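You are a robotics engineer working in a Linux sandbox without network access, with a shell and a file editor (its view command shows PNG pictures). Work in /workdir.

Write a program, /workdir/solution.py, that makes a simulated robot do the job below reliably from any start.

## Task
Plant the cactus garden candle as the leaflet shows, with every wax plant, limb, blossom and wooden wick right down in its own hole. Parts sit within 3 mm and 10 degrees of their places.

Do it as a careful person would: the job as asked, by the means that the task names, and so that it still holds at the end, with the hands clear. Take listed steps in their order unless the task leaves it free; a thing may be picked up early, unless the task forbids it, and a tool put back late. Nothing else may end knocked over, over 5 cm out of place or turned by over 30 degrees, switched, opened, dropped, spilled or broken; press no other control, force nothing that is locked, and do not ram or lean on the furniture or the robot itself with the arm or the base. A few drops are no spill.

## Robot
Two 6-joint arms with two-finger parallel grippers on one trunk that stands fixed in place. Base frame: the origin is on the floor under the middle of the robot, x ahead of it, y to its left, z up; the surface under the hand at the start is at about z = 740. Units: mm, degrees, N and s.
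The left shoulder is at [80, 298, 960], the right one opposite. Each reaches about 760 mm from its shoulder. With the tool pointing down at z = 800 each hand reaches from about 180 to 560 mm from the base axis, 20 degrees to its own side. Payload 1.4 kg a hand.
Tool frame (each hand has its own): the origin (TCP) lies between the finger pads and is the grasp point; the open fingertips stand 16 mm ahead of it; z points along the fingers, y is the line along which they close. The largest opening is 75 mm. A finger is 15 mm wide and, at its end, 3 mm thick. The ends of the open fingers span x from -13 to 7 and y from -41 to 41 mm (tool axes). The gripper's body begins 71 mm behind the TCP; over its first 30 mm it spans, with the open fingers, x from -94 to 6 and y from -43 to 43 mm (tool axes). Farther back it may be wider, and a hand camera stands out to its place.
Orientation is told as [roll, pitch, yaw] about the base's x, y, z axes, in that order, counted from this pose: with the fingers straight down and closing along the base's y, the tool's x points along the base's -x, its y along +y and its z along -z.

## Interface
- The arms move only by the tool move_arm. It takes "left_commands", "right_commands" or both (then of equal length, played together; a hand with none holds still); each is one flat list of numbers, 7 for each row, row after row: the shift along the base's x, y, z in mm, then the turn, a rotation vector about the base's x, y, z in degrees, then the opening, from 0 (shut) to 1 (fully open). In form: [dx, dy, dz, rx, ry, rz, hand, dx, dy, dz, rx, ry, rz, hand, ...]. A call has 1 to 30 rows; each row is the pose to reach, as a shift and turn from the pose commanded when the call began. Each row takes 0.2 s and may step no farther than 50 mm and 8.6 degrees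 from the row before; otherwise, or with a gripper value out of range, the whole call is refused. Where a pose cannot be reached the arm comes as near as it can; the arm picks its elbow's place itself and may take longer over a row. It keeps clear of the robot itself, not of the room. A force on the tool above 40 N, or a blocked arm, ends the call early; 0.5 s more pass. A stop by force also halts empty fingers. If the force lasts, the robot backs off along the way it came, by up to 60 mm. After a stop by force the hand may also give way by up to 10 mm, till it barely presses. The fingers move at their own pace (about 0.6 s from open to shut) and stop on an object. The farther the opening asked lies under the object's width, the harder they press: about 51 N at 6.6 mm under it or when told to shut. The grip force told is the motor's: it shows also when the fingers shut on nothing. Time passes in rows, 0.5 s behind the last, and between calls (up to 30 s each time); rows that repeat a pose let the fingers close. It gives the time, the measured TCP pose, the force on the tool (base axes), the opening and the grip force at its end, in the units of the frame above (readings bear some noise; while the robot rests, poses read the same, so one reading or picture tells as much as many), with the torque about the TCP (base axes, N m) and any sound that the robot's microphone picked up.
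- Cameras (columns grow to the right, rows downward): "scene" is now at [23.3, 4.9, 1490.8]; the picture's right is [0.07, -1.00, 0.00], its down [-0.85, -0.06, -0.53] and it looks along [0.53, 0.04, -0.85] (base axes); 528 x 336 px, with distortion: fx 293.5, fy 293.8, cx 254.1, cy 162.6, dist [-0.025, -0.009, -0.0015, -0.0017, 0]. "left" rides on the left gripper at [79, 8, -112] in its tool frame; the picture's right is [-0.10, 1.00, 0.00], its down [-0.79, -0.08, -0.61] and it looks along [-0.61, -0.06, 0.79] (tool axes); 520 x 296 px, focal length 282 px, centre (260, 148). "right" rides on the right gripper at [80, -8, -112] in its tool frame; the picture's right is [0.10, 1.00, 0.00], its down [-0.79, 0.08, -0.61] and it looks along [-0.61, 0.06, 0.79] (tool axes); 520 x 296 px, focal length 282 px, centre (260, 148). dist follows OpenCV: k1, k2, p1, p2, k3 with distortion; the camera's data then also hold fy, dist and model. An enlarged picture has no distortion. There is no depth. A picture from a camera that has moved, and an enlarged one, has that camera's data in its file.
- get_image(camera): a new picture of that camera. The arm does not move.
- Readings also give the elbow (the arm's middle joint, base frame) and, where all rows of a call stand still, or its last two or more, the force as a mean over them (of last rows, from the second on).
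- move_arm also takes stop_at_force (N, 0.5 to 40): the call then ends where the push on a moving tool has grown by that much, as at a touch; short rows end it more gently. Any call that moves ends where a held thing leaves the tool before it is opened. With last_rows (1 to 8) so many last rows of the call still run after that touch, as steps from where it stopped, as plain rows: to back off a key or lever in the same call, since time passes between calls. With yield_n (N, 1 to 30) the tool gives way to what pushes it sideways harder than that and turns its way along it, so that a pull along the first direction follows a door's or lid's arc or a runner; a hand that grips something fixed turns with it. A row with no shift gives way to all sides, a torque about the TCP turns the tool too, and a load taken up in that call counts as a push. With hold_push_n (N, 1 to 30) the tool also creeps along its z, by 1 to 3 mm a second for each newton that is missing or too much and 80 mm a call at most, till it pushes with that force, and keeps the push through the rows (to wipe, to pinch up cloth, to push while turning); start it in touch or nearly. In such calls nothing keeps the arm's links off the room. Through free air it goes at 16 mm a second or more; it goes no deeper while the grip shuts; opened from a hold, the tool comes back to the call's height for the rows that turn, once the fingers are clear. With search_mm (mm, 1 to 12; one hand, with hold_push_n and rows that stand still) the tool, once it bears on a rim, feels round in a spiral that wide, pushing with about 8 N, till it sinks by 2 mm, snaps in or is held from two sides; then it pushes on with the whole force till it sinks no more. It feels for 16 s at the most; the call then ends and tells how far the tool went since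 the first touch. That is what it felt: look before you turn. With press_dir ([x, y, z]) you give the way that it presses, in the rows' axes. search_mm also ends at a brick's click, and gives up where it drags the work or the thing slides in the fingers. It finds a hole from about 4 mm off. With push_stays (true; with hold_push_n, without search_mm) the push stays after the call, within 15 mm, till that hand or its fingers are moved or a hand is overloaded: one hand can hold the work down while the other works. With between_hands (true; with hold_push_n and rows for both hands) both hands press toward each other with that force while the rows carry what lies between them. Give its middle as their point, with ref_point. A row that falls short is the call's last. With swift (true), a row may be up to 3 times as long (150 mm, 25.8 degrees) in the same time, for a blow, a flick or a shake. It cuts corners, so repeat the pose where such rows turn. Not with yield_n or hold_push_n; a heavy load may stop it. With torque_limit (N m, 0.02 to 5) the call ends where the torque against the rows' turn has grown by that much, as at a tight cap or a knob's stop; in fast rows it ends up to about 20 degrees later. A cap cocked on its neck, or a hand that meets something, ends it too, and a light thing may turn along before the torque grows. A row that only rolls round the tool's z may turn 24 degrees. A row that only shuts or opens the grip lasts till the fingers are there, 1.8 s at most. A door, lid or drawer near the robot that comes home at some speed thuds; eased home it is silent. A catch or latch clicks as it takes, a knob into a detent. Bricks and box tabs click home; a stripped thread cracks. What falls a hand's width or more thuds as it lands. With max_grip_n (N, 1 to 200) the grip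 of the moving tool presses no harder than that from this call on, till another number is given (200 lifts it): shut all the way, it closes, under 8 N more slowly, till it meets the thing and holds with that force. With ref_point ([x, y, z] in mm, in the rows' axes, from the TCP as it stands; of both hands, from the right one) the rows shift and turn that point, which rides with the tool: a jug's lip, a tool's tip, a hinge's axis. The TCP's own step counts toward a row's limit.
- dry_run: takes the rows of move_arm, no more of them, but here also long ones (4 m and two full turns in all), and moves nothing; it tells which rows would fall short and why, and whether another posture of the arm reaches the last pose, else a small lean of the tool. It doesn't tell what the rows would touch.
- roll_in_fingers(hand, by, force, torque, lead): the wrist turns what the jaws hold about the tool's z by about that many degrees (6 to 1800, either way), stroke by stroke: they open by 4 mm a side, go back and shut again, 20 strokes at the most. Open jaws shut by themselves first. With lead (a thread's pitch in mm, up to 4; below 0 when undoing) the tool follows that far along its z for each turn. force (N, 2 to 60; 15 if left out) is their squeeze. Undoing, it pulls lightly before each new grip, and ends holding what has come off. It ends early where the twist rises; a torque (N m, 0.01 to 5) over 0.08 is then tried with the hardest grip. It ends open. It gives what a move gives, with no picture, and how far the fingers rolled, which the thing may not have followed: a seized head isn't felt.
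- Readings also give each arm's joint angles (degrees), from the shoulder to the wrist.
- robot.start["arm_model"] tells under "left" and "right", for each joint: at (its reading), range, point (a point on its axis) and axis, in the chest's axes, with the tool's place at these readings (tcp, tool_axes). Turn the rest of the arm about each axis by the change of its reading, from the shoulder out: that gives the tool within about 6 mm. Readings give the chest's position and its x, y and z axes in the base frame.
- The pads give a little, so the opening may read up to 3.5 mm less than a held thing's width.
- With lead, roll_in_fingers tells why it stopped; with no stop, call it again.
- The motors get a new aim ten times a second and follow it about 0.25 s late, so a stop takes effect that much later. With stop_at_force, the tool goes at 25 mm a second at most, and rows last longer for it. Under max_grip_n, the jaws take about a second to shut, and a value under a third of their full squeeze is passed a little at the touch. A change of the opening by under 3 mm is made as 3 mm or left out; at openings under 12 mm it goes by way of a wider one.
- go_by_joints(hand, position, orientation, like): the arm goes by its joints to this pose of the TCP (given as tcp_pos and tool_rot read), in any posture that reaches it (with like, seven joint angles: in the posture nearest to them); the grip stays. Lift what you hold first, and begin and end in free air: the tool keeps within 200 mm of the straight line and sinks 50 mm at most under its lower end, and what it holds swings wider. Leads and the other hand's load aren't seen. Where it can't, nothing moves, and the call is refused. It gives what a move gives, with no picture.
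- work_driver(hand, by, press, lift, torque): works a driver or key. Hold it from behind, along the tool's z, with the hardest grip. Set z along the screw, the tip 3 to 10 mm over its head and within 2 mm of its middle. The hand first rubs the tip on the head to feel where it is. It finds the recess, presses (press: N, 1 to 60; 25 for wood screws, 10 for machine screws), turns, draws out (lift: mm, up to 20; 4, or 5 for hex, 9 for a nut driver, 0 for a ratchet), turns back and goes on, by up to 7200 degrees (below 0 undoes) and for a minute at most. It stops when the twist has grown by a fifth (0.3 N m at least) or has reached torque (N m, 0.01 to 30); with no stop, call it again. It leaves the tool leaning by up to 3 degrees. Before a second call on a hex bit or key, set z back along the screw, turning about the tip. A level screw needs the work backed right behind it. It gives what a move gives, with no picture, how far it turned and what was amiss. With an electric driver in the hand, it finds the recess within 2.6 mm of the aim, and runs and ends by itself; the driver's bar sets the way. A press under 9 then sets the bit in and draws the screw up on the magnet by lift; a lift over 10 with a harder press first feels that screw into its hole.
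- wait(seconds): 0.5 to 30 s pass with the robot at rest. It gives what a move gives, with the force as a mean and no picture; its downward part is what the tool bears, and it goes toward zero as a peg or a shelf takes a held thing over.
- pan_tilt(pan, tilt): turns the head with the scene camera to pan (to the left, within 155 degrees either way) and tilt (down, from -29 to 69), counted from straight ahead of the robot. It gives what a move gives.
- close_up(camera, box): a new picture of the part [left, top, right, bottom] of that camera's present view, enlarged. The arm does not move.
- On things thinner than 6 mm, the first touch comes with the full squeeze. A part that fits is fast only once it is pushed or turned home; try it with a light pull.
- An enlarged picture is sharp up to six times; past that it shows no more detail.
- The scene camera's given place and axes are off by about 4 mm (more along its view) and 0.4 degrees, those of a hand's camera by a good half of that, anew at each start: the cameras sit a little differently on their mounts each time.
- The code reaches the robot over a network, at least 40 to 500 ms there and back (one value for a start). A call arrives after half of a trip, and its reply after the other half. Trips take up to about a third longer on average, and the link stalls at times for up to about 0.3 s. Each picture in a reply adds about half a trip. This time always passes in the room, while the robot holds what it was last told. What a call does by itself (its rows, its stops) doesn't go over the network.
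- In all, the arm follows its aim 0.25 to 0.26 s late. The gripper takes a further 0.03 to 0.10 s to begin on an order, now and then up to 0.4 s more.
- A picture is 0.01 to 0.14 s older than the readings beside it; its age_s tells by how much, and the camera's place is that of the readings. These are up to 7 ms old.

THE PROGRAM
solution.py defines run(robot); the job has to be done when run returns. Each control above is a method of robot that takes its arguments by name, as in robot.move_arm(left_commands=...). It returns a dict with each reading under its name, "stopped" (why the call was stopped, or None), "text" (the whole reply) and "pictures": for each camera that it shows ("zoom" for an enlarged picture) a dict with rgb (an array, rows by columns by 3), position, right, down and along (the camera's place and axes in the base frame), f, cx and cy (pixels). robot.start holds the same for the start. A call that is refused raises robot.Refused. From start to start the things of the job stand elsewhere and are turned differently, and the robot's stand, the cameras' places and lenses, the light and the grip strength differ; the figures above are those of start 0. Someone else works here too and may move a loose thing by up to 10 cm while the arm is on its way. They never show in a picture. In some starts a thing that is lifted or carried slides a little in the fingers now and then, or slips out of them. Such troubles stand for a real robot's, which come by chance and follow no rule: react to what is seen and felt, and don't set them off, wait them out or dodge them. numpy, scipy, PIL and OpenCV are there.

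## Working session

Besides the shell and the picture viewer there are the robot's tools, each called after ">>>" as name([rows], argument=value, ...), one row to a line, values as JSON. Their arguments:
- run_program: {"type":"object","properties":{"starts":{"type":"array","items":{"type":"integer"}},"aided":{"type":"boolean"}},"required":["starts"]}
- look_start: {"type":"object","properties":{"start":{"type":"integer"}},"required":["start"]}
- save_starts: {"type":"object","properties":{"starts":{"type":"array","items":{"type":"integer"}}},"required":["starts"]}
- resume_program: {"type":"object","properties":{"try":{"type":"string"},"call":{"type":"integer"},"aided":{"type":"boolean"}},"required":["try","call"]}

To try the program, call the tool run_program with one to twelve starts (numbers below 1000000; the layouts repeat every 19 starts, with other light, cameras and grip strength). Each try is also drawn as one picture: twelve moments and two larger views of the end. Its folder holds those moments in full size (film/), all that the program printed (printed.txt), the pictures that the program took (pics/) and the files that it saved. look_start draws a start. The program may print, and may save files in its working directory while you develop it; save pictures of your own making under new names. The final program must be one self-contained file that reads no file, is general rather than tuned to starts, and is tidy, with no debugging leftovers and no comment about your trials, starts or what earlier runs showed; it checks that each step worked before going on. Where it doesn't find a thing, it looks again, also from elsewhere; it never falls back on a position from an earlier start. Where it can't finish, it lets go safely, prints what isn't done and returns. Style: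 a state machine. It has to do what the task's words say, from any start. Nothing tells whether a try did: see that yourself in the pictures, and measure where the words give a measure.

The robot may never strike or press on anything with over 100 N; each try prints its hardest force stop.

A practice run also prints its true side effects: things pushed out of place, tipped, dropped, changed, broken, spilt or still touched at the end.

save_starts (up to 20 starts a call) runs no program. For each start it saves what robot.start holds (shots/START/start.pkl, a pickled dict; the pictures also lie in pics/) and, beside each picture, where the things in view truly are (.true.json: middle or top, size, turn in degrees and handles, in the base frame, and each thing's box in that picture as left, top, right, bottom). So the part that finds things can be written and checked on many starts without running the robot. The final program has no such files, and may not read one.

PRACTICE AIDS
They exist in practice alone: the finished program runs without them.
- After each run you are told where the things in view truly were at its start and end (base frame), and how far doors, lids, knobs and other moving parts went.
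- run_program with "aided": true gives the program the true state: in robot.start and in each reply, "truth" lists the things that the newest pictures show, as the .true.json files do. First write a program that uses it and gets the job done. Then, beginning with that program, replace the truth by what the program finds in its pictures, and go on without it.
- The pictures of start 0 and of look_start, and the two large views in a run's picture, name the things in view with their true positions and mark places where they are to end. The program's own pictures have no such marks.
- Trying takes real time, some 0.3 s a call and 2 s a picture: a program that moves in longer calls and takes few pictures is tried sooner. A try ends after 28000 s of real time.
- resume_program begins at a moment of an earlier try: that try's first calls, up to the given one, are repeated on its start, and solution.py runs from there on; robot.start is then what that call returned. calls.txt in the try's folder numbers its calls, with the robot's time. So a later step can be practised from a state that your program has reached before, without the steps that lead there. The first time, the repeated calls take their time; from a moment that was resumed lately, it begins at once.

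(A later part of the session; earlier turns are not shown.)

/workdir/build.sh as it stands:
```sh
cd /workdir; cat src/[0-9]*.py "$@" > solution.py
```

```bash
cd /workdir && cat src/35_fit.py
```

```text
# ------------------------------------------------- finding a part's outline
# Each colour runs from its chroma in plain light to that in light thrown back by wood and wax.
COLOURS = {"blue": (-0.35 + 0.32j, -0.17 + 0.1j), "purple": (0.38 + 0.62j, 0.6 + 0.45j),
           "pink": (0.72 + 0.4j, 0.95 + 0.3j), "red": (1.0 + 0.03j, 1.4 - 0.1j), "brown": (0.55 - 0.46j, 0.75 - 0.62j),
           "orange": (0.62 - 1.0j, 0.95 - 1.3j), "yellow": (0.16 - 1.1j, 0.4 - 1.7j),
           "lime": (-0.13 - 0.82j, 0.03 - 1.15j), "green": (-0.72 - 0.58j, -0.3 - 0.75j),
           "teal": (-0.72 - 0.05j, -0.45 - 0.25j), "plain": (0j, 0.33 - 0.47j)}


def off_colour(chroma, colour):
    a, b = COLOURS[colour]
    along = (chroma - a) / (b - a)
    return abs(b - a) * np.abs(along - np.clip(along.real, 0, 1))


def alike(a, b):
    """Whether two colours may be taken for each other."""
    return a == b or {a, b} in ({"green", "lime"}, {"green", "teal"}, {"lime", "yellow"}, {"pink", "red"},
                                {"pink", "purple"}, {"orange", "brown"}, {"teal", "blue"})


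def disc(radius):
    offsets = np.arange(-int(radius), int(radius) + 1)
    return (np.hypot(offsets, offsets[:, None]) <= radius + 0.3).astype(np.uint8)


def morph(mask, operation, radius):
    return cv2.morphologyEx(mask.astype(np.uint8), operation, disc(radius)) > 0


def segment(view, colour, scale, leeway=0.15):
    """The pixels of a colour, and those that are of no part's colour."""
    off = {name: off_colour(view.chroma, name) for name in COLOURS}
    plain, nearest = off.pop("plain"), np.min(list(off.values()), axis=0)
    if colour == "white":
        inside = leafy(view, scale)
    else:
        inside = (off[colour] < plain) & (off[colour] < 0.5) & (off[colour] <= nearest + leeway)
    return inside, ~inside & (plain < nearest + leeway) & (view.rgb.max(2) > 28)


def leafy(view, scale):
    """Pale places that are full of edges of all directions."""
    sigma = max(0.25 * scale, 0.8)
    grey = np.log(cv2.GaussianBlur(view.rgb.mean(2).astype(np.float32), (0, 0), sigma) + 8)
    slope = np.hypot(cv2.Sobel(grey, -1, 1, 0), cv2.Sobel(grey, -1, 0, 1))
    edges = slope > max(3.5 * np.percentile(slope, 35), 0.28 * sigma / scale ** 0.5 / 1.4)
    pale = np.abs(view.chroma - (0.05 - 0.08j)) < 0.19
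    filled = ndimage.binary_fill_holes(morph(edges & pale, cv2.MORPH_CLOSE, 1.3 * scale)) & pale
    return morph(morph(filled, cv2.MORPH_OPEN, 2.2 * scale + 1), cv2.MORPH_ERODE, sigma)


def silhouette(view, body, grow=0.0):
    """The pixels that a body covers if it is grown by some millimetres."""
    mask = np.zeros(view.size[::-1], np.uint8)
    for solid, pose in body:
        X = apply(pose, solid.corners)
        depth = (X - view.eye) @ view.pose[:3, 2]
        if depth.max() > 20:
            ahead, behind = depth > 15, depth <= 15
            share = (depth[ahead, None] - 15) / (depth[ahead, None] - depth[behind])
            cuts = X[ahead, None] + share[..., None] * (X[behind] - X[ahead, None])
            uv = view.project(np.vstack([X[ahead], cuts.reshape(-1, 3)])) - 0.5
            hull = cv2.convexHull((16 * uv.clip(-20000, 20000)).astype(np.int32))
            cv2.fillConvexPoly(mask, hull, 1, shift=4)
            if grow:
                cv2.polylines(mask, [hull], True, 1, int(min(2 * grow * view.f / max(depth.mean(), 100), 200)) + 1, shift=4)
    return mask > 0


def sample(image, uv):
    return cv2.remap(image, uv[None].astype(np.float32) - 0.5, None, cv2.INTER_LINEAR, borderMode=cv2.BORDER_REPLICATE)[0]


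def distance_to(mask):
    return np.minimum(cv2.distanceTransform((~mask).astype(np.uint8), cv2.DIST_L2, 5), 1000)


class Sight:
    """What a picture tells of a part: pixels that are `inside` it, pixels that are `outside`, and neither.

    Among `cluttered` pixels other things may have the part's colour.
    """

    def __init__(self, view, inside, outside, cluttered=False):
        self.view, self.inside, self.outside = view, inside, outside
        depth = np.where(outside, distance_to(~outside) - 0.5, 0.5 - distance_to(outside))
        smooth = cv2.GaussianBlur(depth, (0, 0), 2)
        self.fields = np.dstack([cv2.GaussianBlur(depth, (0, 0), 0.7), cv2.Sobel(smooth, -1, 1, 0),
                                 cv2.Sobel(smooth, -1, 0, 1), distance_to(inside)])
        self.rim = np.argwhere(inside & ~morph(inside, cv2.MORPH_ERODE, 1) & ~np.asarray(cluttered))[:, ::-1] + 0.5


class Outline:
    """The outline of some solids in a sight, moved by some millimetres in the picture.

    Its two comparisons give places on it, the ways in the picture that mend them, their
    misses in millimetres, the misses that are to be expected, and the lengths that they stand for.
    """

    def __init__(self, sight, solids, pose, shift):
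        self.sight, view = sight, sight.view
        ends, strays, self.firsts = [], [], []
        for solid in solids:
            X = apply(pose, solid.corners)
            order = cv2.convexHull(view.project(X).astype(np.float32), returnPoints=False)[:, 0]
            pairs = np.stack([order, np.roll(order, -1)], 1)
            self.firsts.append(sum(map(len, ends)))
            ends.append(X[pairs])
            strays.append(solid.stray[pairs].mean(1))
        self.ends, self.scale = np.vstack(ends), view.scale(pose[:3, 3])
        self.strays = np.concatenate(strays) + 0.7 / self.scale
        uv = view.project(self.ends) + shift * self.scale
        self.starts, self.steps = uv[:, 0], uv[:, 1] - uv[:, 0] + 1e-9
        self.normals = unit(self.steps[:, ::-1] * [1, -1])

    def beyond(self, pixels):
        """How far pixels lie beyond each edge, and beyond each solid."""
        edges = (pixels @ self.normals.T - (self.normals * self.starts).sum(1)) / self.scale
        return edges, np.maximum.reduceat(edges, self.firsts, axis=1)

    def places(self, edge, share):
        return self.ends[edge, 0] + share[:, None] * (self.ends[edge, 1] - self.ends[edge, 0])

    def against_edges(self):
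        """Compares the visible outline with the edge of the outside pixels."""
        view, lengths = self.sight.view, np.linalg.norm(self.steps, axis=1) / self.scale
        at = np.arange(0.6, lengths.sum(), 1.2)
        edge = np.searchsorted(lengths.cumsum(), at)
        share = 1 - (lengths.cumsum()[edge] - at) / lengths[edge]
        X, pixels = self.places(edge, share), self.starts[edge] + share[:, None] * self.steps[edge]
        depth, *slope, _ = sample(self.sight.fields, pixels).T
        outward = unit(np.stack(slope, 1) + 1e-9)
        bordered = sample(self.sight.fields, pixels - depth[:, None] * outward)[:, 3] < 1.5 + 0.25 * self.scale
        seen = (self.beyond(pixels)[1].min(1) > -0.1) & ((pixels > 1) & (pixels < view.size - 1)).all(1)
        seen[seen] = ~hidden(X[seen], view.eye)
        miss, allowed = depth / self.scale, 0.4 + 1.6 * self.strays[edge]
        self.tally = np.array([seen, seen & bordered & (np.abs(miss) < allowed), seen & (miss > allowed + 0.5)]).sum(1)
        used = seen & ((miss > 0) | (bordered & ((outward * self.normals[edge]).sum(1) > 0.5)))
        return X[used], -outward[used], miss[used], self.strays[edge[used]], 1.2

    def against_rim(self, reach):
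        """Compares the outline with those inside pixels near it that it leaves bare."""
        rim, around = self.sight.rim, reach * self.scale
        rim = rim[((rim > self.starts.min(0) - around) & (rim < self.starts.max(0) + around)).all(1)]
        stride = max(int(self.scale), 1, len(rim) // 400)
        rim = rim[::stride]
        edges, solids = self.beyond(rim)
        left = (solids.min(1) > 0) & (solids.min(1) < reach)
        owner = np.searchsorted(self.firsts, np.arange(len(self.ends)), side="right") - 1
        edge = np.where(owner == solids[left].argmin(1)[:, None], edges[left], -np.inf).argmax(1)
        share = ((rim[left] - self.starts[edge]) * self.steps[edge]).sum(1) / (self.steps[edge] ** 2).sum(1)
        return (self.places(edge, share.clip(0, 1)), self.normals[edge], solids[left].min(1), self.strays[edge],
                stride / self.scale)


class Fit:
    """The pose of some solids that suits the sights best, within `reach` millimetres of a guess.

    The guess holds within `spread`: millimetres along, and degrees about, the axes of the frame `about`.
    `agree` and `clash` are the shares of the outline that lie on a seen edge and on plain background.
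    """

    def __init__(self, solids, sights, guess, about, spread, reach):
        slack = np.concatenate([spread] + [[sight.view.slack] * 2 for sight in sights])
        x, local = np.zeros(len(slack)), inverse(about) @ guess
        for blur in reach * np.array([1, 1, 0.7, 0.7, 0.5, 0.5, 0.3, 0.3, 0.2, 0.1, 0.1, 0.05, 0, 0, 0, 0]):
            pivot, tally, spill = about @ twist(x[:6]), np.zeros(3), 0
            H, g = np.diag(slack ** -2.0), -x / slack ** 2
            for k, sight in enumerate(sights):
                view, own = sight.view, slice(6 + 2 * k, 8 + 2 * k)
                outline = Outline(sight, solids, pivot @ local, x[own])
                edges, rim = outline.against_edges(), outline.against_rim(5 + 1.5 * blur)
                tally, spill = tally + outline.tally, spill + rim[4] * (rim[2] > 1 + 2 * rim[3]).sum()
                for (X, way, miss, stray, length), firm in ((edges, edges[2] > 0), (rim, False)):
                    slant = (way * (view.project(X) - view.centre)).sum(1) / view.f
                    push = np.column_stack([way, -slant]) @ view.pose[:3, :3].T
                    J = np.zeros((len(X), len(x)))
                    J[:, :3], J[:, own] = push @ about[:3, :3], way
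                    J[:, 3:6] = np.radians(np.cross(X - pivot[:3, 3], push)) @ about[:3, :3]
                    trust = 1 / (1 + (miss / (3 * stray + 0.5 * blur)) ** 2)
                    weight = length / 4 / (stray + 0.1 * blur) ** 2 * np.where(firm, trust, 0.65 * trust ** 2)
                    H, g = H + J.T @ (J * weight[:, None]), g + J.T @ (miss * weight)
            x = x + np.linalg.solve(H + np.diag(0.02 * H.diagonal() + 0.03), g)
        self.pose, self.doubt = about @ twist(x[:6]) @ local, np.sqrt(np.linalg.inv(H).diagonal()[:6])
        self.agree, self.clash, self.spill = np.append(tally[1:], spill / 1.2) / (tally[0] + 10)
        self.merit = self.agree - 2.5 * self.clash - 0.5 * min(self.spill, 0.4)


def rest_height(kind, pose):
    """How far a part has to rise so that it rests on the ground."""
    X = apply(pose, PART_CLOUDS[kind].points)
    return np.percentile(ground_at(X) - X[:, 2], 99)


def guesses(kind, sight, blob, count):
    """Poses, unlike each other, in which a part covers much of a blob in the sight and little else."""
    view, (rows, cols) = sight.view, np.nonzero(blob)
    spot = view.ground([cols.mean(), rows.mean()], BOARD + 15)
    shrink = min(0.6 / view.scale(spot), 1.0)
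    slopes = (view.project(spot + np.eye(3)) - view.project(spot)) * shrink
    corners = [solid.corners - MIDDLES[kind] for solid in SOLIDS[kind]]
    half = int(np.linalg.norm(np.vstack(corners), axis=1).max() * np.linalg.norm(slopes, 2)) + 2
    corner = np.array([cols.min(), rows.min()]) * shrink - 1.4 * half
    size = (np.array([np.ptp(cols), np.ptp(rows)]) * shrink + 2.8 * half + 2).astype(int)
    worth = cv2.GaussianBlur((blob & sight.inside) - np.float32(1.3) * sight.outside, (0, 0), 0.4 / shrink)
    worth = cv2.warpAffine(worth.astype(np.float32), np.c_[shrink * np.eye(2), 0.5 * shrink - 0.5 - corner], tuple(size))
    found = []
    for R in ATTITUDES[SYMMETRY[kind]]:
        shape = np.zeros((2 * half + 1, 2 * half + 1), np.uint8)
        for X in corners:
            cv2.fillConvexPoly(shape, cv2.convexHull((16 * (0.96 * X @ R.T @ slopes + half)).astype(np.int32)), 1, shift=4)
        _, score, _, at = cv2.minMaxLoc(cv2.matchTemplate(worth, shape.astype(np.float32), cv2.TM_CCORR))
        found.append((score * (1.04 if R[2, 2] > 0.99 else 1), (np.add(at, half + 0.5) + corner) / shrink, R))
    poses = []
    for _, uv, R in sorted(found, key=lambda entry: -entry[0]):
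        if all(unlike(kind, R, pose[:3, :3]) > 40 for pose in poses):
            heights = np.arange(TABLE, RIM + 60, 2.0)
            tries = frame(R, view.ground(uv, heights[:, None]) - R @ MIDDLES[kind])
            poses.append(next((pose for pose in tries if rest_height(kind, pose) < 2), tries[-1]))
        if len(poses) == count:
            break
    return poses


# ---------------------------------------------------------------- the leaflet
LEAFLET = [block((-210, 210), (0, 299), (-6, 1))]
INK = [(-196, 181, -87, 167), (-186, 217, -77, 202), (-59, 54, 50, 40), (75, 37, 196, 37), (75, 91, 196, 91),
       (75, 37, 75, 91), (196, 37, 196, 91), (-195, 285, 30, 285), (72, 129, 196, 129), (-60, 250, -60, 264),
       (75, 250, 75, 264), (0, 205, 0, 228), (0, 75, 0, 100)]
PAPER = [(-55, 22, 195, 22), (-190, 232, -80, 228), (60, 285, 200, 285), (75, 106, 196, 106), (-190, 150, -80, 150),
         (67, 20, 67, 110), (-55, 120, 55, 120)]


def find_leaflet(view):
    """The frame of the leaflet, which leans behind the trough, from the larger marks of its print."""
    def poses(rows):
        R = axis_turn(2, rows[..., 2]) @ axis_turn(1, 30) @ np.array([[0, 0, -1], [-1, 0, 0], [0, 1, 0]])
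        return frame(R, rows * [1, 1, 0] + [0, 0, TABLE])

    ink, paper = (np.vstack([np.linspace((a, b, 0), (c, d, 0), 7) for a, b, c, d in lines]) for lines in (INK, PAPER))
    grey = view.rgb.min(2).astype(np.float32)
    dark = 1 - grey / (cv2.morphologyEx(grey, cv2.MORPH_CLOSE, np.ones((25, 25))) + 1)
    best, chance = np.array([160.0, 0, 0]), np.random.default_rng(0)
    for spread, blur in ((180, 3.5), (40, 2.5), (12, 1.5), (4, 1)):
        rows = best + chance.uniform(-1, 1, (3000, 3)) * spread * [0.5, 1, 0.12]
        image = cv2.GaussianBlur(dark, (0, 0), blur)
        shades = [cv2.remap(image, view.project(apply(poses(rows), X)).astype(np.float32) - 0.5, None, cv2.INTER_LINEAR)
                  for X in (ink, paper)]
        scores = np.sqrt(shades[0].clip(0)).mean(1) - np.sqrt(shades[1].clip(0)).mean(1)
        best = rows[scores.argmax()]
    return poses(best) if scores.max() > 0.25 else None
```

```bash
cd /workdir && cat src/50_robot.py
```

```text
# ---------------------------------------------------------------- the robot
FRICTION = np.array([0.15, 0.4, 0.3, 0.25, 0.25, 0.2])
FULL_OPENING = 75.0
LEVERS = np.array([11, 11, 8, 5, 3.5, 2.5])


class Link:
    """The line to the robot. It keeps the latest readings and the board's place."""

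    def __init__(self, robot):
        self.robot, self.readings = robot, dict(robot.start)
        self.base = np.eye(4)
        self.free = np.ones(len(MARKS), bool)

    def call(self, name, **arguments):
        reply = getattr(self.robot, name)(**arguments)
        self.readings.update(reply)
        return reply

    def enlarge(self, camera, wide, middle, zoom):
        half = wide.size / 2 / np.clip(zoom, 1, 6)
        middle = np.clip(middle, half, wide.size - half)
        box = [float(v) for v in (*(middle - half), *(middle + half))]
        picture = self.call("close_up", camera=camera, box=box)["pictures"]["zoom"]
        view = View(picture, wide.pose @ inverse(wide.given) @ given_pose(picture))
        view.slack = wide.slack
        return view


class Head:
    """The scene camera."""

    def __init__(self, link):
        self.link = link
        self.calibration = Calibration(self.cameras, [8, 8, 6, 0.8, 0.8, 0.8], [0.2, 0.2, 0.2, 0.01, 0.01, 0.01])
        self.wide = None

    def cameras(self, given, errors):
        T = self.link.base @ given
        return frame(twist(errors)[..., :3, :3] @ T[:3, :3], T[:3, 3] + errors[..., :3])

    def turn(self, pan, tilt):
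        self.link.call("pan_tilt", pan=pan, tilt=tilt)
        picture = self.link.call("get_image", camera="scene")["pictures"]["scene"]
        self.wide = View(picture, given_pose(picture))

    def look(self, X, zoom, learn=False):
        self.wide.pose = self.cameras(self.wide.given, self.calibration.errors)
        view = self.link.enlarge("scene", self.wide, self.wide.project(X), zoom)
        if learn:
            self.calibration.learn(view.given, view, self.link.free)
            view.pose = self.cameras(view.given, self.calibration.errors)
        return view


def tool_of_camera(R, mount, ray, X, distance):
    """Tool frames of the turns R whose camera has X on a ray of its own."""
    return frame(R, X - R @ (mount[:3, 3] + distance * mount[:3, :3] @ ray))


class Hand:
    """An arm with its gripper and camera. Frames are true ones, joints are as read."""

    def __init__(self, link, name):
        self.link, self.name, self.other = link, name, None
        self.aim, self.opening = self.joints(), FULL_OPENING
        self.part, self.hold, self.wide, self.marks = None, None, None, 0
        self.lag, self.side, self.play = np.zeros(6), np.ones(6), np.zeros(18)
        self.mount = inverse(read_pose(link.readings, name)) @ given_pose(link.readings["pictures"][name])
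        self.root = frame(p=[60, 300 * SIDE[name], 960])
        self.calibration = Calibration(self.cameras,
                                       [2, 2, 2, 2.5, 2.5, 3, 8, 8, 4, 0.7, 1.2, 1] + [0.3] * 6,
                                       [0.1, 0.05, 0.06, 0.08, 0.1, 0.08] + [0] * 12)

    def read(self, what):
        return self.link.readings[f"{self.name}_{what}"]

    def joints(self):
        return backward(self.name, read_pose(self.link.readings, self.name))[0]

    def base(self, errors):
        return self.link.base @ self.root @ twist(errors[..., 6:12]) @ inverse(self.root)

    def frames(self, q, errors=None):
        errors = self.calibration.errors if errors is None else errors
        return self.base(errors) @ np.array(links(self.name, q + errors[..., :6]))

    def cameras(self, q, errors=None):
        errors = self.calibration.errors if errors is None else errors
        return self.frames(q, errors)[-1] @ twist(errors[..., 12:]) @ self.mount

    def tool(self):
        return self.frames(self.joints(), self.calibration.errors + self.play)[-1]

    def body(self, q=None):
        """The solids of the arm and the gripper, where they are or at some joints."""
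        frames = self.frames(self.joints(), self.calibration.errors + self.play) if q is None else self.frames(q)
        return list(zip(LINKS, frames)) + gripper(self.name, frames[-1], self.read("finger_gap"))

    def solve(self, T):
        """Joints for true tool frames, and the degrees that they keep from their ends."""
        errors = self.calibration.errors
        q, margin = backward(self.name, inverse(self.base(errors)) @ T)
        q = q - errors[:6]
        return q, np.minimum(margin, np.minimum(q - LOW, HIGH - q).min(-1))

    def room(self, q, terrain, least=0):
        """The tiers of margin that rows of joints keep from the terrain and the other arm."""
        frames, (points, needs) = self.frames(q), gripper_points(self.name, self.opening)
        if self.part:
            cloud = PART_CLOUDS[self.part.kind]
            points, needs = np.vstack([points, apply(self.hold, cloud.points)]), np.r_[needs, cloud.needs]
        X, needs = apply(frames[-1], points), np.maximum(needs, least)
        other = self.other.body() + (self.other.part.body() if self.other.part not in (None, self.part) else [])
        arm = np.concatenate([apply(T, cloud.points) for T, cloud in zip(frames, LINK_CLOUDS)], axis=1)
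        return np.min([terrain.room(X, needs), room_from(X, needs, other), room_from(arm, np.full(arm.shape[1], 5), other)], axis=0)

    def route(self, goal, terrain):
        """A short and clear path of joints to the goal, or None."""
        def cost(path):
            legs = list(zip([self.aim] + path, path))
            lengths = [np.linalg.norm((b - a) * LEVERS) for a, b in legs]
            q = np.vstack([np.linspace(a, b, int(length / 10) + 2) for (a, b), length in zip(legs, lengths)])
            tiers = self.room(q, terrain, least=4)
            clear = np.flatnonzero(tiers)
            if not len(clear) or max(clear[0], len(q) - 1 - clear[-1]) > 3 or len(clear) <= np.ptp(clear):
                return np.inf
            return sum(lengths) + np.array([300, 120, 40, 6, 0])[tiers].sum()

        ends = self.frames(np.array([self.aim, goal]))[-1]
        paths = [[goal]]
        for lift in (25, 55, 100):
            (first, last), margins = self.solve(shifted(ends, lift * UP))
            first, last = [first] * int(margins[0] > 0), [last] * int(margins[1] > 0)
            paths += [first + last + [goal], first + [goal], last + [goal]]
        costs, chance = list(map(cost, paths)), np.random.default_rng(0)
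        for spread in np.linspace(8, 45, 120):
            if min(costs) < np.inf:
                return paths[np.argmin(costs)]
            via = np.clip((self.aim + goal) / 2 + [0, -15, 0, 0, 0, 0] + spread * chance.normal(size=6), LOW + 8, HIGH - 8)
            paths.append([*paths[chance.integers(10)][:-1][:1], via, goal])
            costs.append(cost(paths[-1]))
        return None

    def send(self, path, **options):
        """Plays rows of joints; gives the reason of a stop, if any."""
        self.play, self.wide, stopped = np.zeros(18), None, None
        for start in range(0, len(path), 30):
            origin, rows = forward(self.name, self.aim), []
            for T in forward(self.name, np.array(path[start:start + 30])):
                turn = np.degrees(rotvec(T[:3, :3] @ origin[:3, :3].T))
                rows += [*(T[:3, 3] - origin[:3, 3]), *turn, self.opening / FULL_OPENING]
            reply = self.link.call("move_arm", **{self.name + "_commands": [float(v) for v in rows]}, **options)
            self.aim, stopped = path[start:start + 30][-1], reply["stopped"]
            if stopped:
                self.aim, self.lag = self.joints(), np.zeros(6)
                break
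        if self.part:
            self.part.pose = self.tool() @ self.hold
        return stopped

    def rows(self, path, step=44.0):
        """Divides a path of joints into rows that the robot accepts."""
        rows = [self.aim]
        for goal in path:
            count = 1
            while True:
                piece = np.linspace(rows[-1], goal, count + 1)
                frames = forward(self.name, piece)
                if all(d < step and a < 8 for d, a in map(apart, frames, frames[1:])):
                    break
                count += 1 + count // 6
            rows += list(piece[1:])
        return rows[1:]

    def travel(self, path):
        self.lag = np.zeros(6)
        return self.send(self.rows(path))

    def line(self, A, B, step):
        count = int(max(apart(A, B)[0] / step, apart(A, B)[1] / 4)) + 1
        return list(self.solve(np.array([blend(A, B, (k + 1) / count) for k in range(count)]))[0])

    def creep(self, T, way, fresh=False):
        """Comes to T slowly along `way`, with each joint turning one known way, so that its friction repeats."""
        goal = self.solve(T)[0]
        back = self.solve(shifted(T, -5 * way))[0] - goal
        if fresh:
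            self.side = np.sign(np.where(np.abs(back) > 0.12, back, self.joints() - goal + 1e-9))
            self.lag = -self.side * FRICTION
        path = [goal + self.lag + share * (back + 3 * self.side * FRICTION)
                for share in (1, 1, 0.7, 0.5, 0.35, 0.25, 0.17, 0.1, 0.05, 0)]
        stopped = self.send(self.rows(path))
        self.lag += 0.85 * (goal - self.joints())
        return stopped

    def grip(self, opening, force=None):
        self.opening = float(np.clip(opening, 0, FULL_OPENING))
        play = self.play
        self.send([self.aim], **({"max_grip_n": force} if force else {}))
        self.play = play

    def look(self):
        """A wide picture. The holes that it shows correct the places of the camera and the tool."""
        picture, q = self.link.call("get_image", camera=self.name)["pictures"][self.name], self.joints()
        self.wide = View(picture, self.cameras(q))
        errors, self.marks = self.calibration.learn(q, self.wide, self.link.free)
        self.play, self.wide.pose = errors - self.calibration.errors, self.cameras(q, errors)
        self.wide.slack = 0.4 if self.marks > 1 else 1.0

    def zoom(self, X, radius):
        zoom = self.wide.size[1] / 2 / (radius * self.wide.scale(X))
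        return self.link.enlarge(self.name, self.wide, self.wide.project(X), zoom)

    def find_fingers(self, views):
        """Learns where the camera truly sits, from what stays dark in like views before several grounds."""
        tool, gap = self.tool(), self.read("finger_gap")
        view, body = views[-1], gripper(self.name, np.eye(4), gap)
        tips = [Solid(apply(pose, solid.corners)) for solid, pose in (body[0], body[3])]
        near = silhouette(view, [(solid, tool) for solid in tips], 5)
        rest = silhouette(view, [(solid, tool @ pose) for solid, pose in body[1:3] + body[4:]], 2)
        grey = cv2.GaussianBlur(np.max([view.rgb.max(2) for view in views], axis=0), (0, 0), 0.6)
        dark = grey < cv2.threshold(grey[near], 0, 1, cv2.THRESH_OTSU)[0]
        view.slack = 0.01
        fit = Fit(tips, [Sight(view, dark & near, ~dark, rest)], tool, tool, [3, 3, 3, 0.05, 0.05, 0.05], 4)
        if fit.clash < 0.03:
            self.mount = inverse(fit.pose) @ tool @ self.mount
        return fit

    def lookouts(self, X, distances):
        """Joints from which the camera faces X, with the camera's frames."""
        heading, lean, roll = np.meshgrid(np.arange(-135, 136, 15), np.arange(-12, 100, 11), (-80, -40, 0, 40, 80))
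        R = tool_turn(heading.ravel(), lean.ravel(), roll.ravel())
        tools = np.concatenate([tool_of_camera(R, self.mount, unit(np.array([0, down, 1])), X, distance)
                                for down in (0, -0.3) for distance in distances])
        q, margin = self.solve(tools)
        good = (margin > 10) & (np.abs(q[:, 4]) < 70) & (tools[:, 2, 3] > TABLE + 50)
        return q[good], tools[good] @ self.mount

    def marks_in_view(self, cameras):
        Y = apply(inverse(cameras), MARKS[self.link.free])
        steep = (cameras[:, None, 2, 3] - MARKS[self.link.free, 2]) > 0.28 * np.linalg.norm(Y, axis=-1)
        return (steep & (np.abs(Y[..., :2]) < Y[..., 2:] * [0.88, 0.5]).all(-1) & (Y[..., 2] < 520)
                & ((Y[..., 1] < -0.1 * Y[..., 2]) | (np.abs(Y[..., 0]) < 0.2 * Y[..., 2]))).sum(1)
```

```bash
cd /workdir && cat src/60_room.py src/dev3.py tmp/e.py tmp/lib.py tmp/t6.py show.py mont.py
```

```text
# ----------------------------------------------------------------- the room
KIT = [("large barrel", "green"), ("trunk", "green"), ("large pad", "lime"), ("small barrel", "teal"),
       ("wick", "brown"), ("wick", "brown"), ("leafy rosette", "purple"), ("plump rosette", "green"),
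       ("rose", "red"), ("plump rosette", "blue"), ("leafy rosette", "white"), ("blossom", "pink"),
       ("blossom", "yellow"), ("blossom", "orange"), ("arm", "green"), ("arm", "green"),
       ("small pad", "lime"), ("small pad", "lime")]
PARKING = {name: np.array([25.0 * side, -45, 130, 85, 0, 0]) for name, side in SIDE.items()}
PEDESTAL = [block((-300, 158), (-480, 480), (0, 895)), block((-300, 80), (-90, 90), (0, 1600))]
LOOSE_HEIGHT = block((-280, 260), (-WALLS, WALLS), (TABLE, 850))


class Trouble(Exception):
    """A step did not go as planned."""


class Part:
    def __init__(self, kind, colour):
        self.kind, self.colour = kind, colour
        self.pose = None

    def __str__(self):
        return f"{self.colour} {self.kind}"

    def body(self):
        return [(solid, self.pose) for solid in SOLIDS[self.kind]]

    def points(self):
        return apply(self.pose, PART_CLOUDS[self.kind].points)

    def middle(self):
        return apply(self.pose, MIDDLES[self.kind])


class Room:
    """The robot, the parts, and the ways to see where they are."""

    def __init__(self, robot):
        self.link = Link(robot)
        self.head = Head(self.link)
        self.hands = left, right = [Hand(self.link, name) for name in SIDE]
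        left.other, right.other = right, left
        self.parts = [Part(*entry) for entry in KIT]
        self.leaflet, self.wary, self.terrains = [], True, {}

    def lying(self):
        """The parts that have a known place and are in no hand."""
        return [part for part in self.parts if part.pose is not None and all(hand.part is not part for hand in self.hands)]

    def terrain(self, without=None):
        """All that is in the way. While the robot is wary, parts may stand anywhere."""
        parts = [part for part in self.lying() if part is not without]
        body = self.leaflet + [(solid, self.link.base) for solid in PEDESTAL] + [(LOOSE_HEIGHT, np.eye(4))] * self.wary
        key = (len(body), *(part.pose.tobytes() for part in parts))
        if key not in self.terrains:
            heights = raise_ground(GROUND, [piece for part in parts for piece in part.body()])
            self.terrains = dict(list(self.terrains.items())[-1:]) | {key: Terrain(heights, body)}
        return self.terrains[key]

    def go(self, hand, q):
        """Moves an arm clear of all else; the other arm makes way if it has to."""
        if np.abs(q - hand.aim).max() < 0.5:
            return
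        path = hand.route(q, self.terrain())
        if path is None and not hand.other.part:
            aside = hand.other.route(PARKING[hand.other.name], self.terrain())
            if aside is not None:
                hand.other.travel(aside)
                path = hand.route(q, self.terrain())
        if path is None:
            raise Trouble(f"the {hand.name} arm has no clear way")
        stopped = hand.travel(path)
        if stopped:
            raise Trouble(f"the {hand.name} arm was stopped: {stopped}")

    def park(self):
        for hand in sorted(self.hands, key=lambda hand: -hand.tool()[2, 3]):
            self.go(hand, PARKING[hand.name])

    def find_board(self):
        """Finds the board and the leaflet with the scene camera."""
        for pan, tilt, zoom in ((0, 52, 2.6), (0, 52, 2.0), (4, 48, 2.3), (-4, 56, 3.0)):
            self.link.base = np.eye(4)
            self.head.turn(pan, tilt)
            view = self.head.look(np.array([560, -20, WAX]), zoom)
            board = find_trough(view.ground(dark_spots(view.rgb, 11)[:, :2], WAX))
            if board is None:
                continue
            self.link.base = inverse(board)
            for y in (0, -260, 260):
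                self.head.look(np.array([-50, y, STAND_TOP]), 4, learn=True)
            leaflet = find_leaflet(self.head.look(np.array([200, 0, 860]), 2.2))
            if leaflet is not None:
                self.leaflet = [(solid, leaflet) for solid in LEAFLET]
                return
        raise Trouble("the trough and its leaflet are not in sight")

    def calibrate(self, hand):
        """Shows the holes to a hand's camera from postures that differ as much as can be."""
        side, terrain = SIDE[hand.name], self.terrain()
        q, cameras = map(np.concatenate, zip(*(hand.lookouts(np.array([-30, side * y, WAX]), (230, 300))
                                               for y in (0, 120, 240))))
        marks = hand.marks_in_view(cameras)
        good = np.flatnonzero((marks > 6) & (hand.frames(q)[-1][:, 2, 3] > 885))
        good = good[hand.room(q[good], terrain, least=5) == TIERS]
        q, cameras, marks = q[good], cameras[good], marks[good]
        steepest = (marks - 25 * cameras[:, 2, 2] - np.abs(q[:, 4:]).sum(1) / 10).argmax()
        chosen, fingers = [steepest], []
        for _ in range(9):
            chosen.append((cdist(q * [2, 1, 1, 1, 1, 0.6], q[chosen] * [2, 1, 1, 1, 1, 0.6]).min(1) + marks).argmax())
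        while chosen:
            self.go(hand, q[chosen.pop(0)])
            chosen.sort(key=lambda k: np.abs(q[k] - hand.aim).max())
            hand.look()
            if len(fingers) < 4:
                fingers.append(hand.zoom(hand.tool()[:3, 3], 32))
                if len(fingers) == 4:
                    self.fingers = hand.find_fingers(fingers)
        if len(hand.calibration.sightings) < 6:
            raise Trouble(f"the {hand.name} camera does not find the holes")

    def visible(self, points, eye, body, without=None):
        return 1 - hidden(points, eye, self.terrain(without).heights, body + self.leaflet).mean()

    def face(self, hand, points, eyes, slope, part):
        """Brings a free hand's camera to where it sees the points well, and otherwise than other eyes do."""
        X = points.mean(0)
        q, cameras = hand.lookouts(X, (210, 270, 350, 470))
        q, cameras = np.vstack([hand.aim, q]), np.concatenate([[hand.cameras(hand.aim)], cameras])
        ways, here = unit(cameras[:, :3, 3] - X), apply(inverse(cameras), X)
        worth = (0.25 * np.minimum(hand.marks_in_view(cameras), 4) - ((np.degrees(np.arcsin(ways[:, 2])) - slope) / 16) ** 2
                 - np.linalg.norm(here, axis=1) / 170 - np.linalg.norm((q - hand.aim) * LEVERS, axis=1) / 700)
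        for eye in eyes:
            worth -= 4 * (ways @ unit(eye - X)) ** 4
        worth[0] += 0.7 if (np.abs(here[0, :2]) < here[0, 2] * np.array([0.7, 0.36])).all() and here[0, 2] > 190 else -100
        other, best = hand.other.body(), (-np.inf, None)
        order = np.argsort(-worth)
        for batch in np.array_split(order[:1500], 15):
            for k in batch[hand.room(q[batch], self.terrain(), least=5) >= 3][:25]:
                if worth[k] > best[0]:
                    own = gripper(hand.name, cameras[k] @ inverse(hand.mount), hand.opening)[:6]
                    share = self.visible(points, cameras[k, :3, 3], own + other, part)
                    best = max(best, (worth[k] - 7 * (1 - share), k), key=lambda entry: entry[0])
            if len(batch) and best[0] > worth[batch[-1]]:
                break
        if best[1] is not None:
            self.go(hand, q[best[1]])

    def observe(self, points, movers, slope=42, part=None):
        """Enlarged views of some points from all cameras that see them, after the movers have come to look."""
        points = points[::1 + len(points) // 40]
        X, scene = points.mean(0), self.head.wide.eye
        radius = np.linalg.norm(points - X, axis=1).max() + 16
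        eyes = [hand.cameras(hand.aim)[:3, 3] for hand in self.hands if hand not in movers]
        for hand in sorted(movers, key=lambda hand: -SIDE[hand.name] * X[1]):
            self.face(hand, points, eyes, slope, part)
            eyes.append(hand.cameras(hand.aim)[:3, 3])
        views = []
        for hand in self.hands:
            if hand.wide is None:
                hand.look()
            if hand.wide.shows(X, 10):
                views.append(hand.zoom(X, radius))
        robot = [piece for hand in self.hands for piece in hand.body()]
        if self.visible(points, scene, robot, part) > 0.4:
            views.append(self.head.look(X, 6))
        for view in views:
            view.robot = robot
        return views

    def sight(self, view, colour, X, part=None, leeway=0.15):
        """What a view tells of a part near X, apart from the robot and the other things."""
        inside, outside = segment(view, colour, view.scale(X), leeway)
        robot, leaflet = silhouette(view, view.robot, 2), silhouette(view, self.leaflet, 3)
        others = [other for other in self.parts if other is not part and other.pose is not None]
        like = silhouette(view, [piece for other in others if alike(colour, other.colour) for piece in other.body()], 1.8)
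        ahead = silhouette(view, [piece for other in others if other.colour == "white" for piece in other.body()], 1.8)
        if self.leaflet and (apply(inverse(self.leaflet[0][1]), np.array([X, view.eye]))[:, 2] * [-1, 1] > 0).all():
            ahead |= leaflet
        if colour == "white":
            inside &= ~robot
        return Sight(view, inside & ~like & ~ahead, outside & ~robot & ~ahead, leaflet | morph(like, cv2.MORPH_DILATE, 2))


import pickle, os, time
np.set_printoptions(precision=2,suppress=True,linewidth=190)
START=int(os.getcwd().split('start')[-1]) if 'start' in os.getcwd() else -1
CENTRES=[(563,80),(613,-70),(513,80),(613,-20),(513,-70),(563,80),(613,80),(513,30),(563,-20),(513,-20),(613,-20),(613,-20),(513,-120),(563,-20),(613,-20),(563,-120),(563,30),(513,-70),(563,-20)]
C0=np.array([*CENTRES[START%19],0.])
LOG=[]
def pack(v):
    d={k:x for k,x in v.__dict__.items() if k not in('chroma','robot')}
    if hasattr(v,'robot'): d['robot_poses']=np.array([p for s,p in v.robot])
    return d
def keep(tag,v,**k): LOG.append(dict(tag=tag,v=pack(v) if v is not None else None,**k)); return v
def save(): pickle.dump(LOG,open('log.pkl','wb'))
def tool(p,az=0,lean=0,roll=0): return frame(tool_turn(az,lean,roll),p)
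def setup(robot):
    room=Room(robot); t=time.process_time()
    for h in room.hands: h.travel([PARKING[h.name]])
    room.find_board()
    for h in room.hands:
        m=h.mount.copy(); room.calibrate(h); room.go(h,PARKING[h.name])
        print(h.name,len(h.calibration.sightings),h.calibration.errors,'fingers',(m@inverse(h.mount))[:3,3],'%.2f %.2f'%(room.fingers.agree,room.fingers.clash))
    print('head',room.head.calibration.errors,'leaflet',room.leaflet[0][1][:2,3],'cpu %.1f'%(time.process_time()-t))
    return room
def run(robot):
    room=setup(robot)
    truth=pickle.load(open(glob.glob(f'/workdir/runs/00[89]_start{START%19}/log.pkl')[0],'rb'))[-1]['truth']
    truth=truth+[dict(name='wooden wick',centre=C0+(-150,y,769),size=[12,2,34],tilt=0,yaw=-90,foot_top_z=[752,786]) for y in (-275,-350)]
    robo=[p for h in room.hands for p in h.body()]
    keep('info',None,leaflet=room.leaflet[0][1],base=room.link.base,truth=truth,C=C0,hands={h.name:dict(e=h.calibration.errors,mount=h.mount) for h in room.hands})
    for x in (-150,110):
        for y in (465,155,-155,-465):
            v=room.head.look(np.array([x,y,760.]),3.6); v.robot=robo; keep('tile',v)
    for t in sorted(truth,key=lambda t:t['centre'][1]):
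        X=np.array(t['centre'])-C0; r=max(t['size'])/2
        pts=X+r*np.vstack([np.eye(3),-np.eye(3)[:2],[(0,0,0)]])*[1,1,0.5]+[0,0,4]
        t0=time.process_time()
        for v in room.observe(pts,room.hands): keep('part',v,t=t,X=X)
        print('%.1f'%(time.process_time()-t0),[h.marks for h in room.hands],end=' ')
    save()
import glob
import pickle,time,sys,glob,re
sys.path.insert(0,'/workdir')
for f in sorted(glob.glob('/workdir/src/[0-9]*.py')): exec(compile(open(f).read(),f,'exec'))
from mont import mont,scatter
np.set_printoptions(precision=2,suppress=True,linewidth=190)
def asview(d):
    v=View.__new__(View); v.__dict__.update(d); return v
def loadlog(run):
    L=pickle.load(open(f'/workdir/runs/{run}/log.pkl','rb'))
    for l in L:
        if isinstance(l,dict) and l.get('v'): l['v']=asview(l['v'])
    return L
def rectify(v,F,xr,yr,s=8,grid=5):
    """picture of the plane z=0 of frame F; x right, y up"""
    xs=np.arange(xr[0],xr[1],1/s); ys=np.arange(yr[1],yr[0],-1/s)
    X=np.stack([*np.meshgrid(xs,ys),np.zeros((len(ys),len(xs)))],-1)
    uv=v.project(apply(F,X.reshape(-1,3))).reshape(len(ys),len(xs),2).astype(np.float32)-0.5
    im=cv2.remap(np.ascontiguousarray(v.rgb[...,::-1]),uv,None,cv2.INTER_CUBIC)
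    im=(255*(im/255.)**0.7).astype(np.uint8); o=im.copy()
    for x in range(int(np.ceil(xr[0]/grid))*grid,int(xr[1]),grid):
        c=int((x-xr[0])*s); cv2.line(o,(c,0),(c,len(ys)),(255,0,0),1); cv2.putText(im,str(x),(c+1,10),0,0.35,(0,0,200),1); cv2.putText(o,str(x),(c+1,10),0,0.35,(0,0,200),1)
    for y in range(int(np.ceil(yr[0]/grid))*grid,int(yr[1]),grid):
        r=int((yr[1]-y)*s); cv2.line(o,(0,r),(len(xs),r),(255,0,0),1); cv2.putText(im,str(y),(0,r-1),0,0.35,(0,0,200),1); cv2.putText(o,str(y),(0,r-1),0,0.35,(0,0,200),1)
    return cv2.addWeighted(im,0.7,o,0.3,0)
def draw(v,bodies,col=(0,255,255),im=None,gamma=0.7):
    if im is None: im=np.ascontiguousarray((255*(v.rgb[...,::-1]/255.)**gamma).astype(np.uint8))
    for s,T in bodies:
        uv=v.project(apply(T,s.corners))-0.5
        cv2.polylines(im,[cv2.convexHull((np.clip(uv,-3000,3000)*16).astype(np.int32))],True,col,1,cv2.LINE_AA,4)
    return im
KIND={'large barrel cactus':('large barrel','green'),'small barrel cactus':('small barrel','teal'),'tall cactus trunk':('trunk','green'),'large cactus pad':('large pad','lime'),'small cactus pad':('small pad','lime'),'wooden wick':('wick','brown'),'cactus arm':('arm','green'),
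 'purple rosette':('leafy rosette','purple'),'white rosette':('leafy rosette','white'),'green rosette':('plump rosette','green'),'blue rosette':('plump rosette','blue'),'red rosette':('rose','red'),'pink blossom':('blossom','pink'),'yellow blossom':('blossom','yellow'),'orange blossom':('blossom','orange')}
def tint(v,sight,im):
    im=im.copy(); 
    for m,c in ((sight.inside,(255,0,255)),):
        e=m&~morph(m,cv2.MORPH_ERODE,1); im[e]=c
    u=~sight.inside&~sight.outside; im[u]=(im[u]*0.6+np.array([100,0,0])).astype(np.uint8)
    return im
ROBOT_SOLIDS=[s for h in SIDE for s in LINKS+[b for b,_ in gripper(h,np.eye(4),0)]]
_load=loadlog
def loadlog(run):
    L=_load(run)
    for l in L:
        if isinstance(l,dict) and l.get('v') and hasattr(l['v'],'robot_poses'): l['v'].robot=list(zip(ROBOT_SOLIDS,l['v'].robot_poses))
    return L
def crop(im,v,X,r,n=300):
    c=v.project(X); s=v.scale(X); k=n/2/(r*s)
    im=cv2.warpAffine(im,np.array([[k,0,n/2-k*c[0]],[0,k,n/2-k*c[1]]]),(n,n),flags=cv2.INTER_LINEAR)
    return np.ascontiguousarray(im[::-1,::-1]) if v.size[0]==520 else im
def fakeroom(L):
    r=Room.__new__(Room); r.parts=[Part(*e) for e in KIT]; r.hands=[]; r.leaflet=[(LEAFLET[0],L[0]['leaflet'])]; r.wary=False; r.terrains={}
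    r.link=type('L',(),{})(); r.link.base=L[0]['base']; return r
def groups(L):
    G={}
    for l in L:
        if l['tag']=='part': G.setdefault(tuple(l['X']),[]).append(l)
    return list(G.values())
exec(open('tmp/lib.py').read())
ims=[]
for run in sys.argv[2:]:
  L=loadlog(run); room=fakeroom(L)
  for g in groups(L):
    t=g[0]['t']; kind,col=KIND[t['name']]; X=g[0]['X']
    S=[room.sight(l['v'],col,X) for l in g]
    box=[(block(*[(x-s/2,x+s/2) for x,s in zip(X,[max(t['size'])]*3)]),np.eye(4))]
    blobs=[s.inside&silhouette(s.view,box) for s in S]; k=int(np.argmax([b.sum()/s.view.scale(X)**2 for b,s in zip(blobs,S)]))
    if not blobs[k].any(): print('none',t['name']); continue
    t1=time.time(); G=guesses(kind,S[k],blobs[k],5); t2=time.time()
    F=[Fit(SOLIDS[kind],S,p,p@frame(p=MIDDLES[kind]),[10,10,10,20,20,20],8) for p in G]; t3=time.time()
    f=max(F,key=lambda f:f.merit); C=apply(f.pose,np.vstack([s.corners for s in SOLIDS[kind]]))
    print(f"{t['name'][:16]:16s} {len(S)} tilt {t['tilt']:3d} {np.degrees(np.arccos(f.pose[2,2])):5.1f} d",(C.min(0)+C.max(0))/2-X,np.array([a.merit for a in F]),f'{f.agree:.2f} {f.clash:.2f} {f.spill:.2f}  t {t2-t1:.2f} {t3-t2:.2f}')
    if re.search(sys.argv[1],t['name']):
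        for s in S: ims.append(crop(draw(s.view,[(b,f.pose) for b in SOLIDS[kind]],im=tint(s.view,s,draw(s.view,[]))),s.view,X,max(t['size'])*0.75))
mont(ims[:24],'tmp/a.png',6,1)
import pickle,sys,cv2,numpy as np,re
from mont import mont
run,pat=sys.argv[1],sys.argv[2]; cols=int(sys.argv[3]) if len(sys.argv)>3 else 4; sc=float(sys.argv[4]) if len(sys.argv)>4 else 0.9
L=pickle.load(open(f'runs/{run}/log.pkl','rb')); ims=[]
for i,l in enumerate(L):
    if l.get('v') and re.fullmatch(pat,l['tag']):
        im=np.ascontiguousarray(l['v']['rgb'][::-1,::-1,::-1] if l['v']['rgb'].shape[1]==520 else l['v']['rgb'][...,::-1]); cv2.putText(im,f"{i} {l['tag']}",(3,14),0,0.5,(0,255,255),1); ims.append(im)
mont(ims[:24],'tmp/a.png',cols,sc); print(len(ims))
import sys, cv2, numpy as np
def mont(paths, out, cols=2, scale=1.0, labels=True):
    ims=[cv2.imread(p) if isinstance(p,str) else p for p in paths]
    ims=[cv2.resize(i,None,fx=scale,fy=scale,interpolation=cv2.INTER_CUBIC) for i in ims]
    h=max(i.shape[0] for i in ims); w=max(i.shape[1] for i in ims)
    rows=(len(ims)+cols-1)//cols
    M=np.zeros((rows*h,cols*w,3),np.uint8)
    for k,i in enumerate(ims):
        r,c=divmod(k,cols)
        M[r*h:r*h+i.shape[0],c*w:c*w+i.shape[1]]=i
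        if labels and isinstance(paths[k],str):
            t='/'.join(paths[k].split('/')[-3:]).replace('/pics','').replace('.png','')
            cv2.putText(M,t,(c*w+3,r*h+12),cv2.FONT_HERSHEY_SIMPLEX,0.4,(0,255,255),1)
    cv2.imwrite(out,M)
def scatter(x,y,c=None,size=(300,220),title=''):
    im=np.full((size[1],size[0],3),255,np.uint8); x=np.asarray(x,float); y=np.asarray(y,float)
    n=lambda v,s:(15+(v-v.min())/(np.ptp(v)+1e-9)*(s-30)).astype(int)
    for i,(a,b) in enumerate(zip(n(x,size[0]),size[1]-n(y,size[1]))):
        cv2.circle(im,(int(a),int(b)),2,(0,0,0) if c is None else (0,0,255) if c[i]>0 else (255,0,0),-1)
    cv2.putText(im,'%s x%.1f..%.1f y%.2f..%.2f'%(title,x.min(),x.max(),y.min(),y.max()),(2,11),0,0.38,(0,0,0),1)
    cv2.rectangle(im,(0,0),(size[0]-1,size[1]-1),(150,150,150)); return im
if __name__=='__main__':
    mont(sys.argv[4:],sys.argv[1],int(sys.argv[2]),float(sys.argv[3]))
```

View /workdir/start0/pics/000_scene.png

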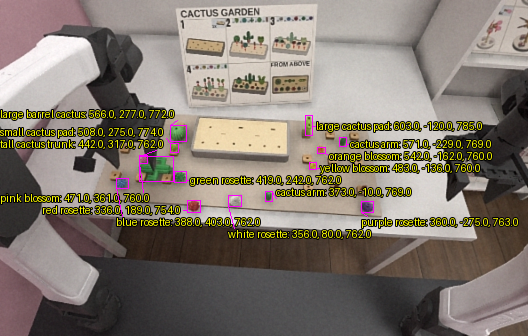

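```bash
cd /workdir && sh build.sh src/dev3.py tmp/e.py && free -m
```

```text
               total        used        free      shared  buff/cache   available
Mem:            3984         305        3747          13         112        3679
Swap:              0           0           0
```

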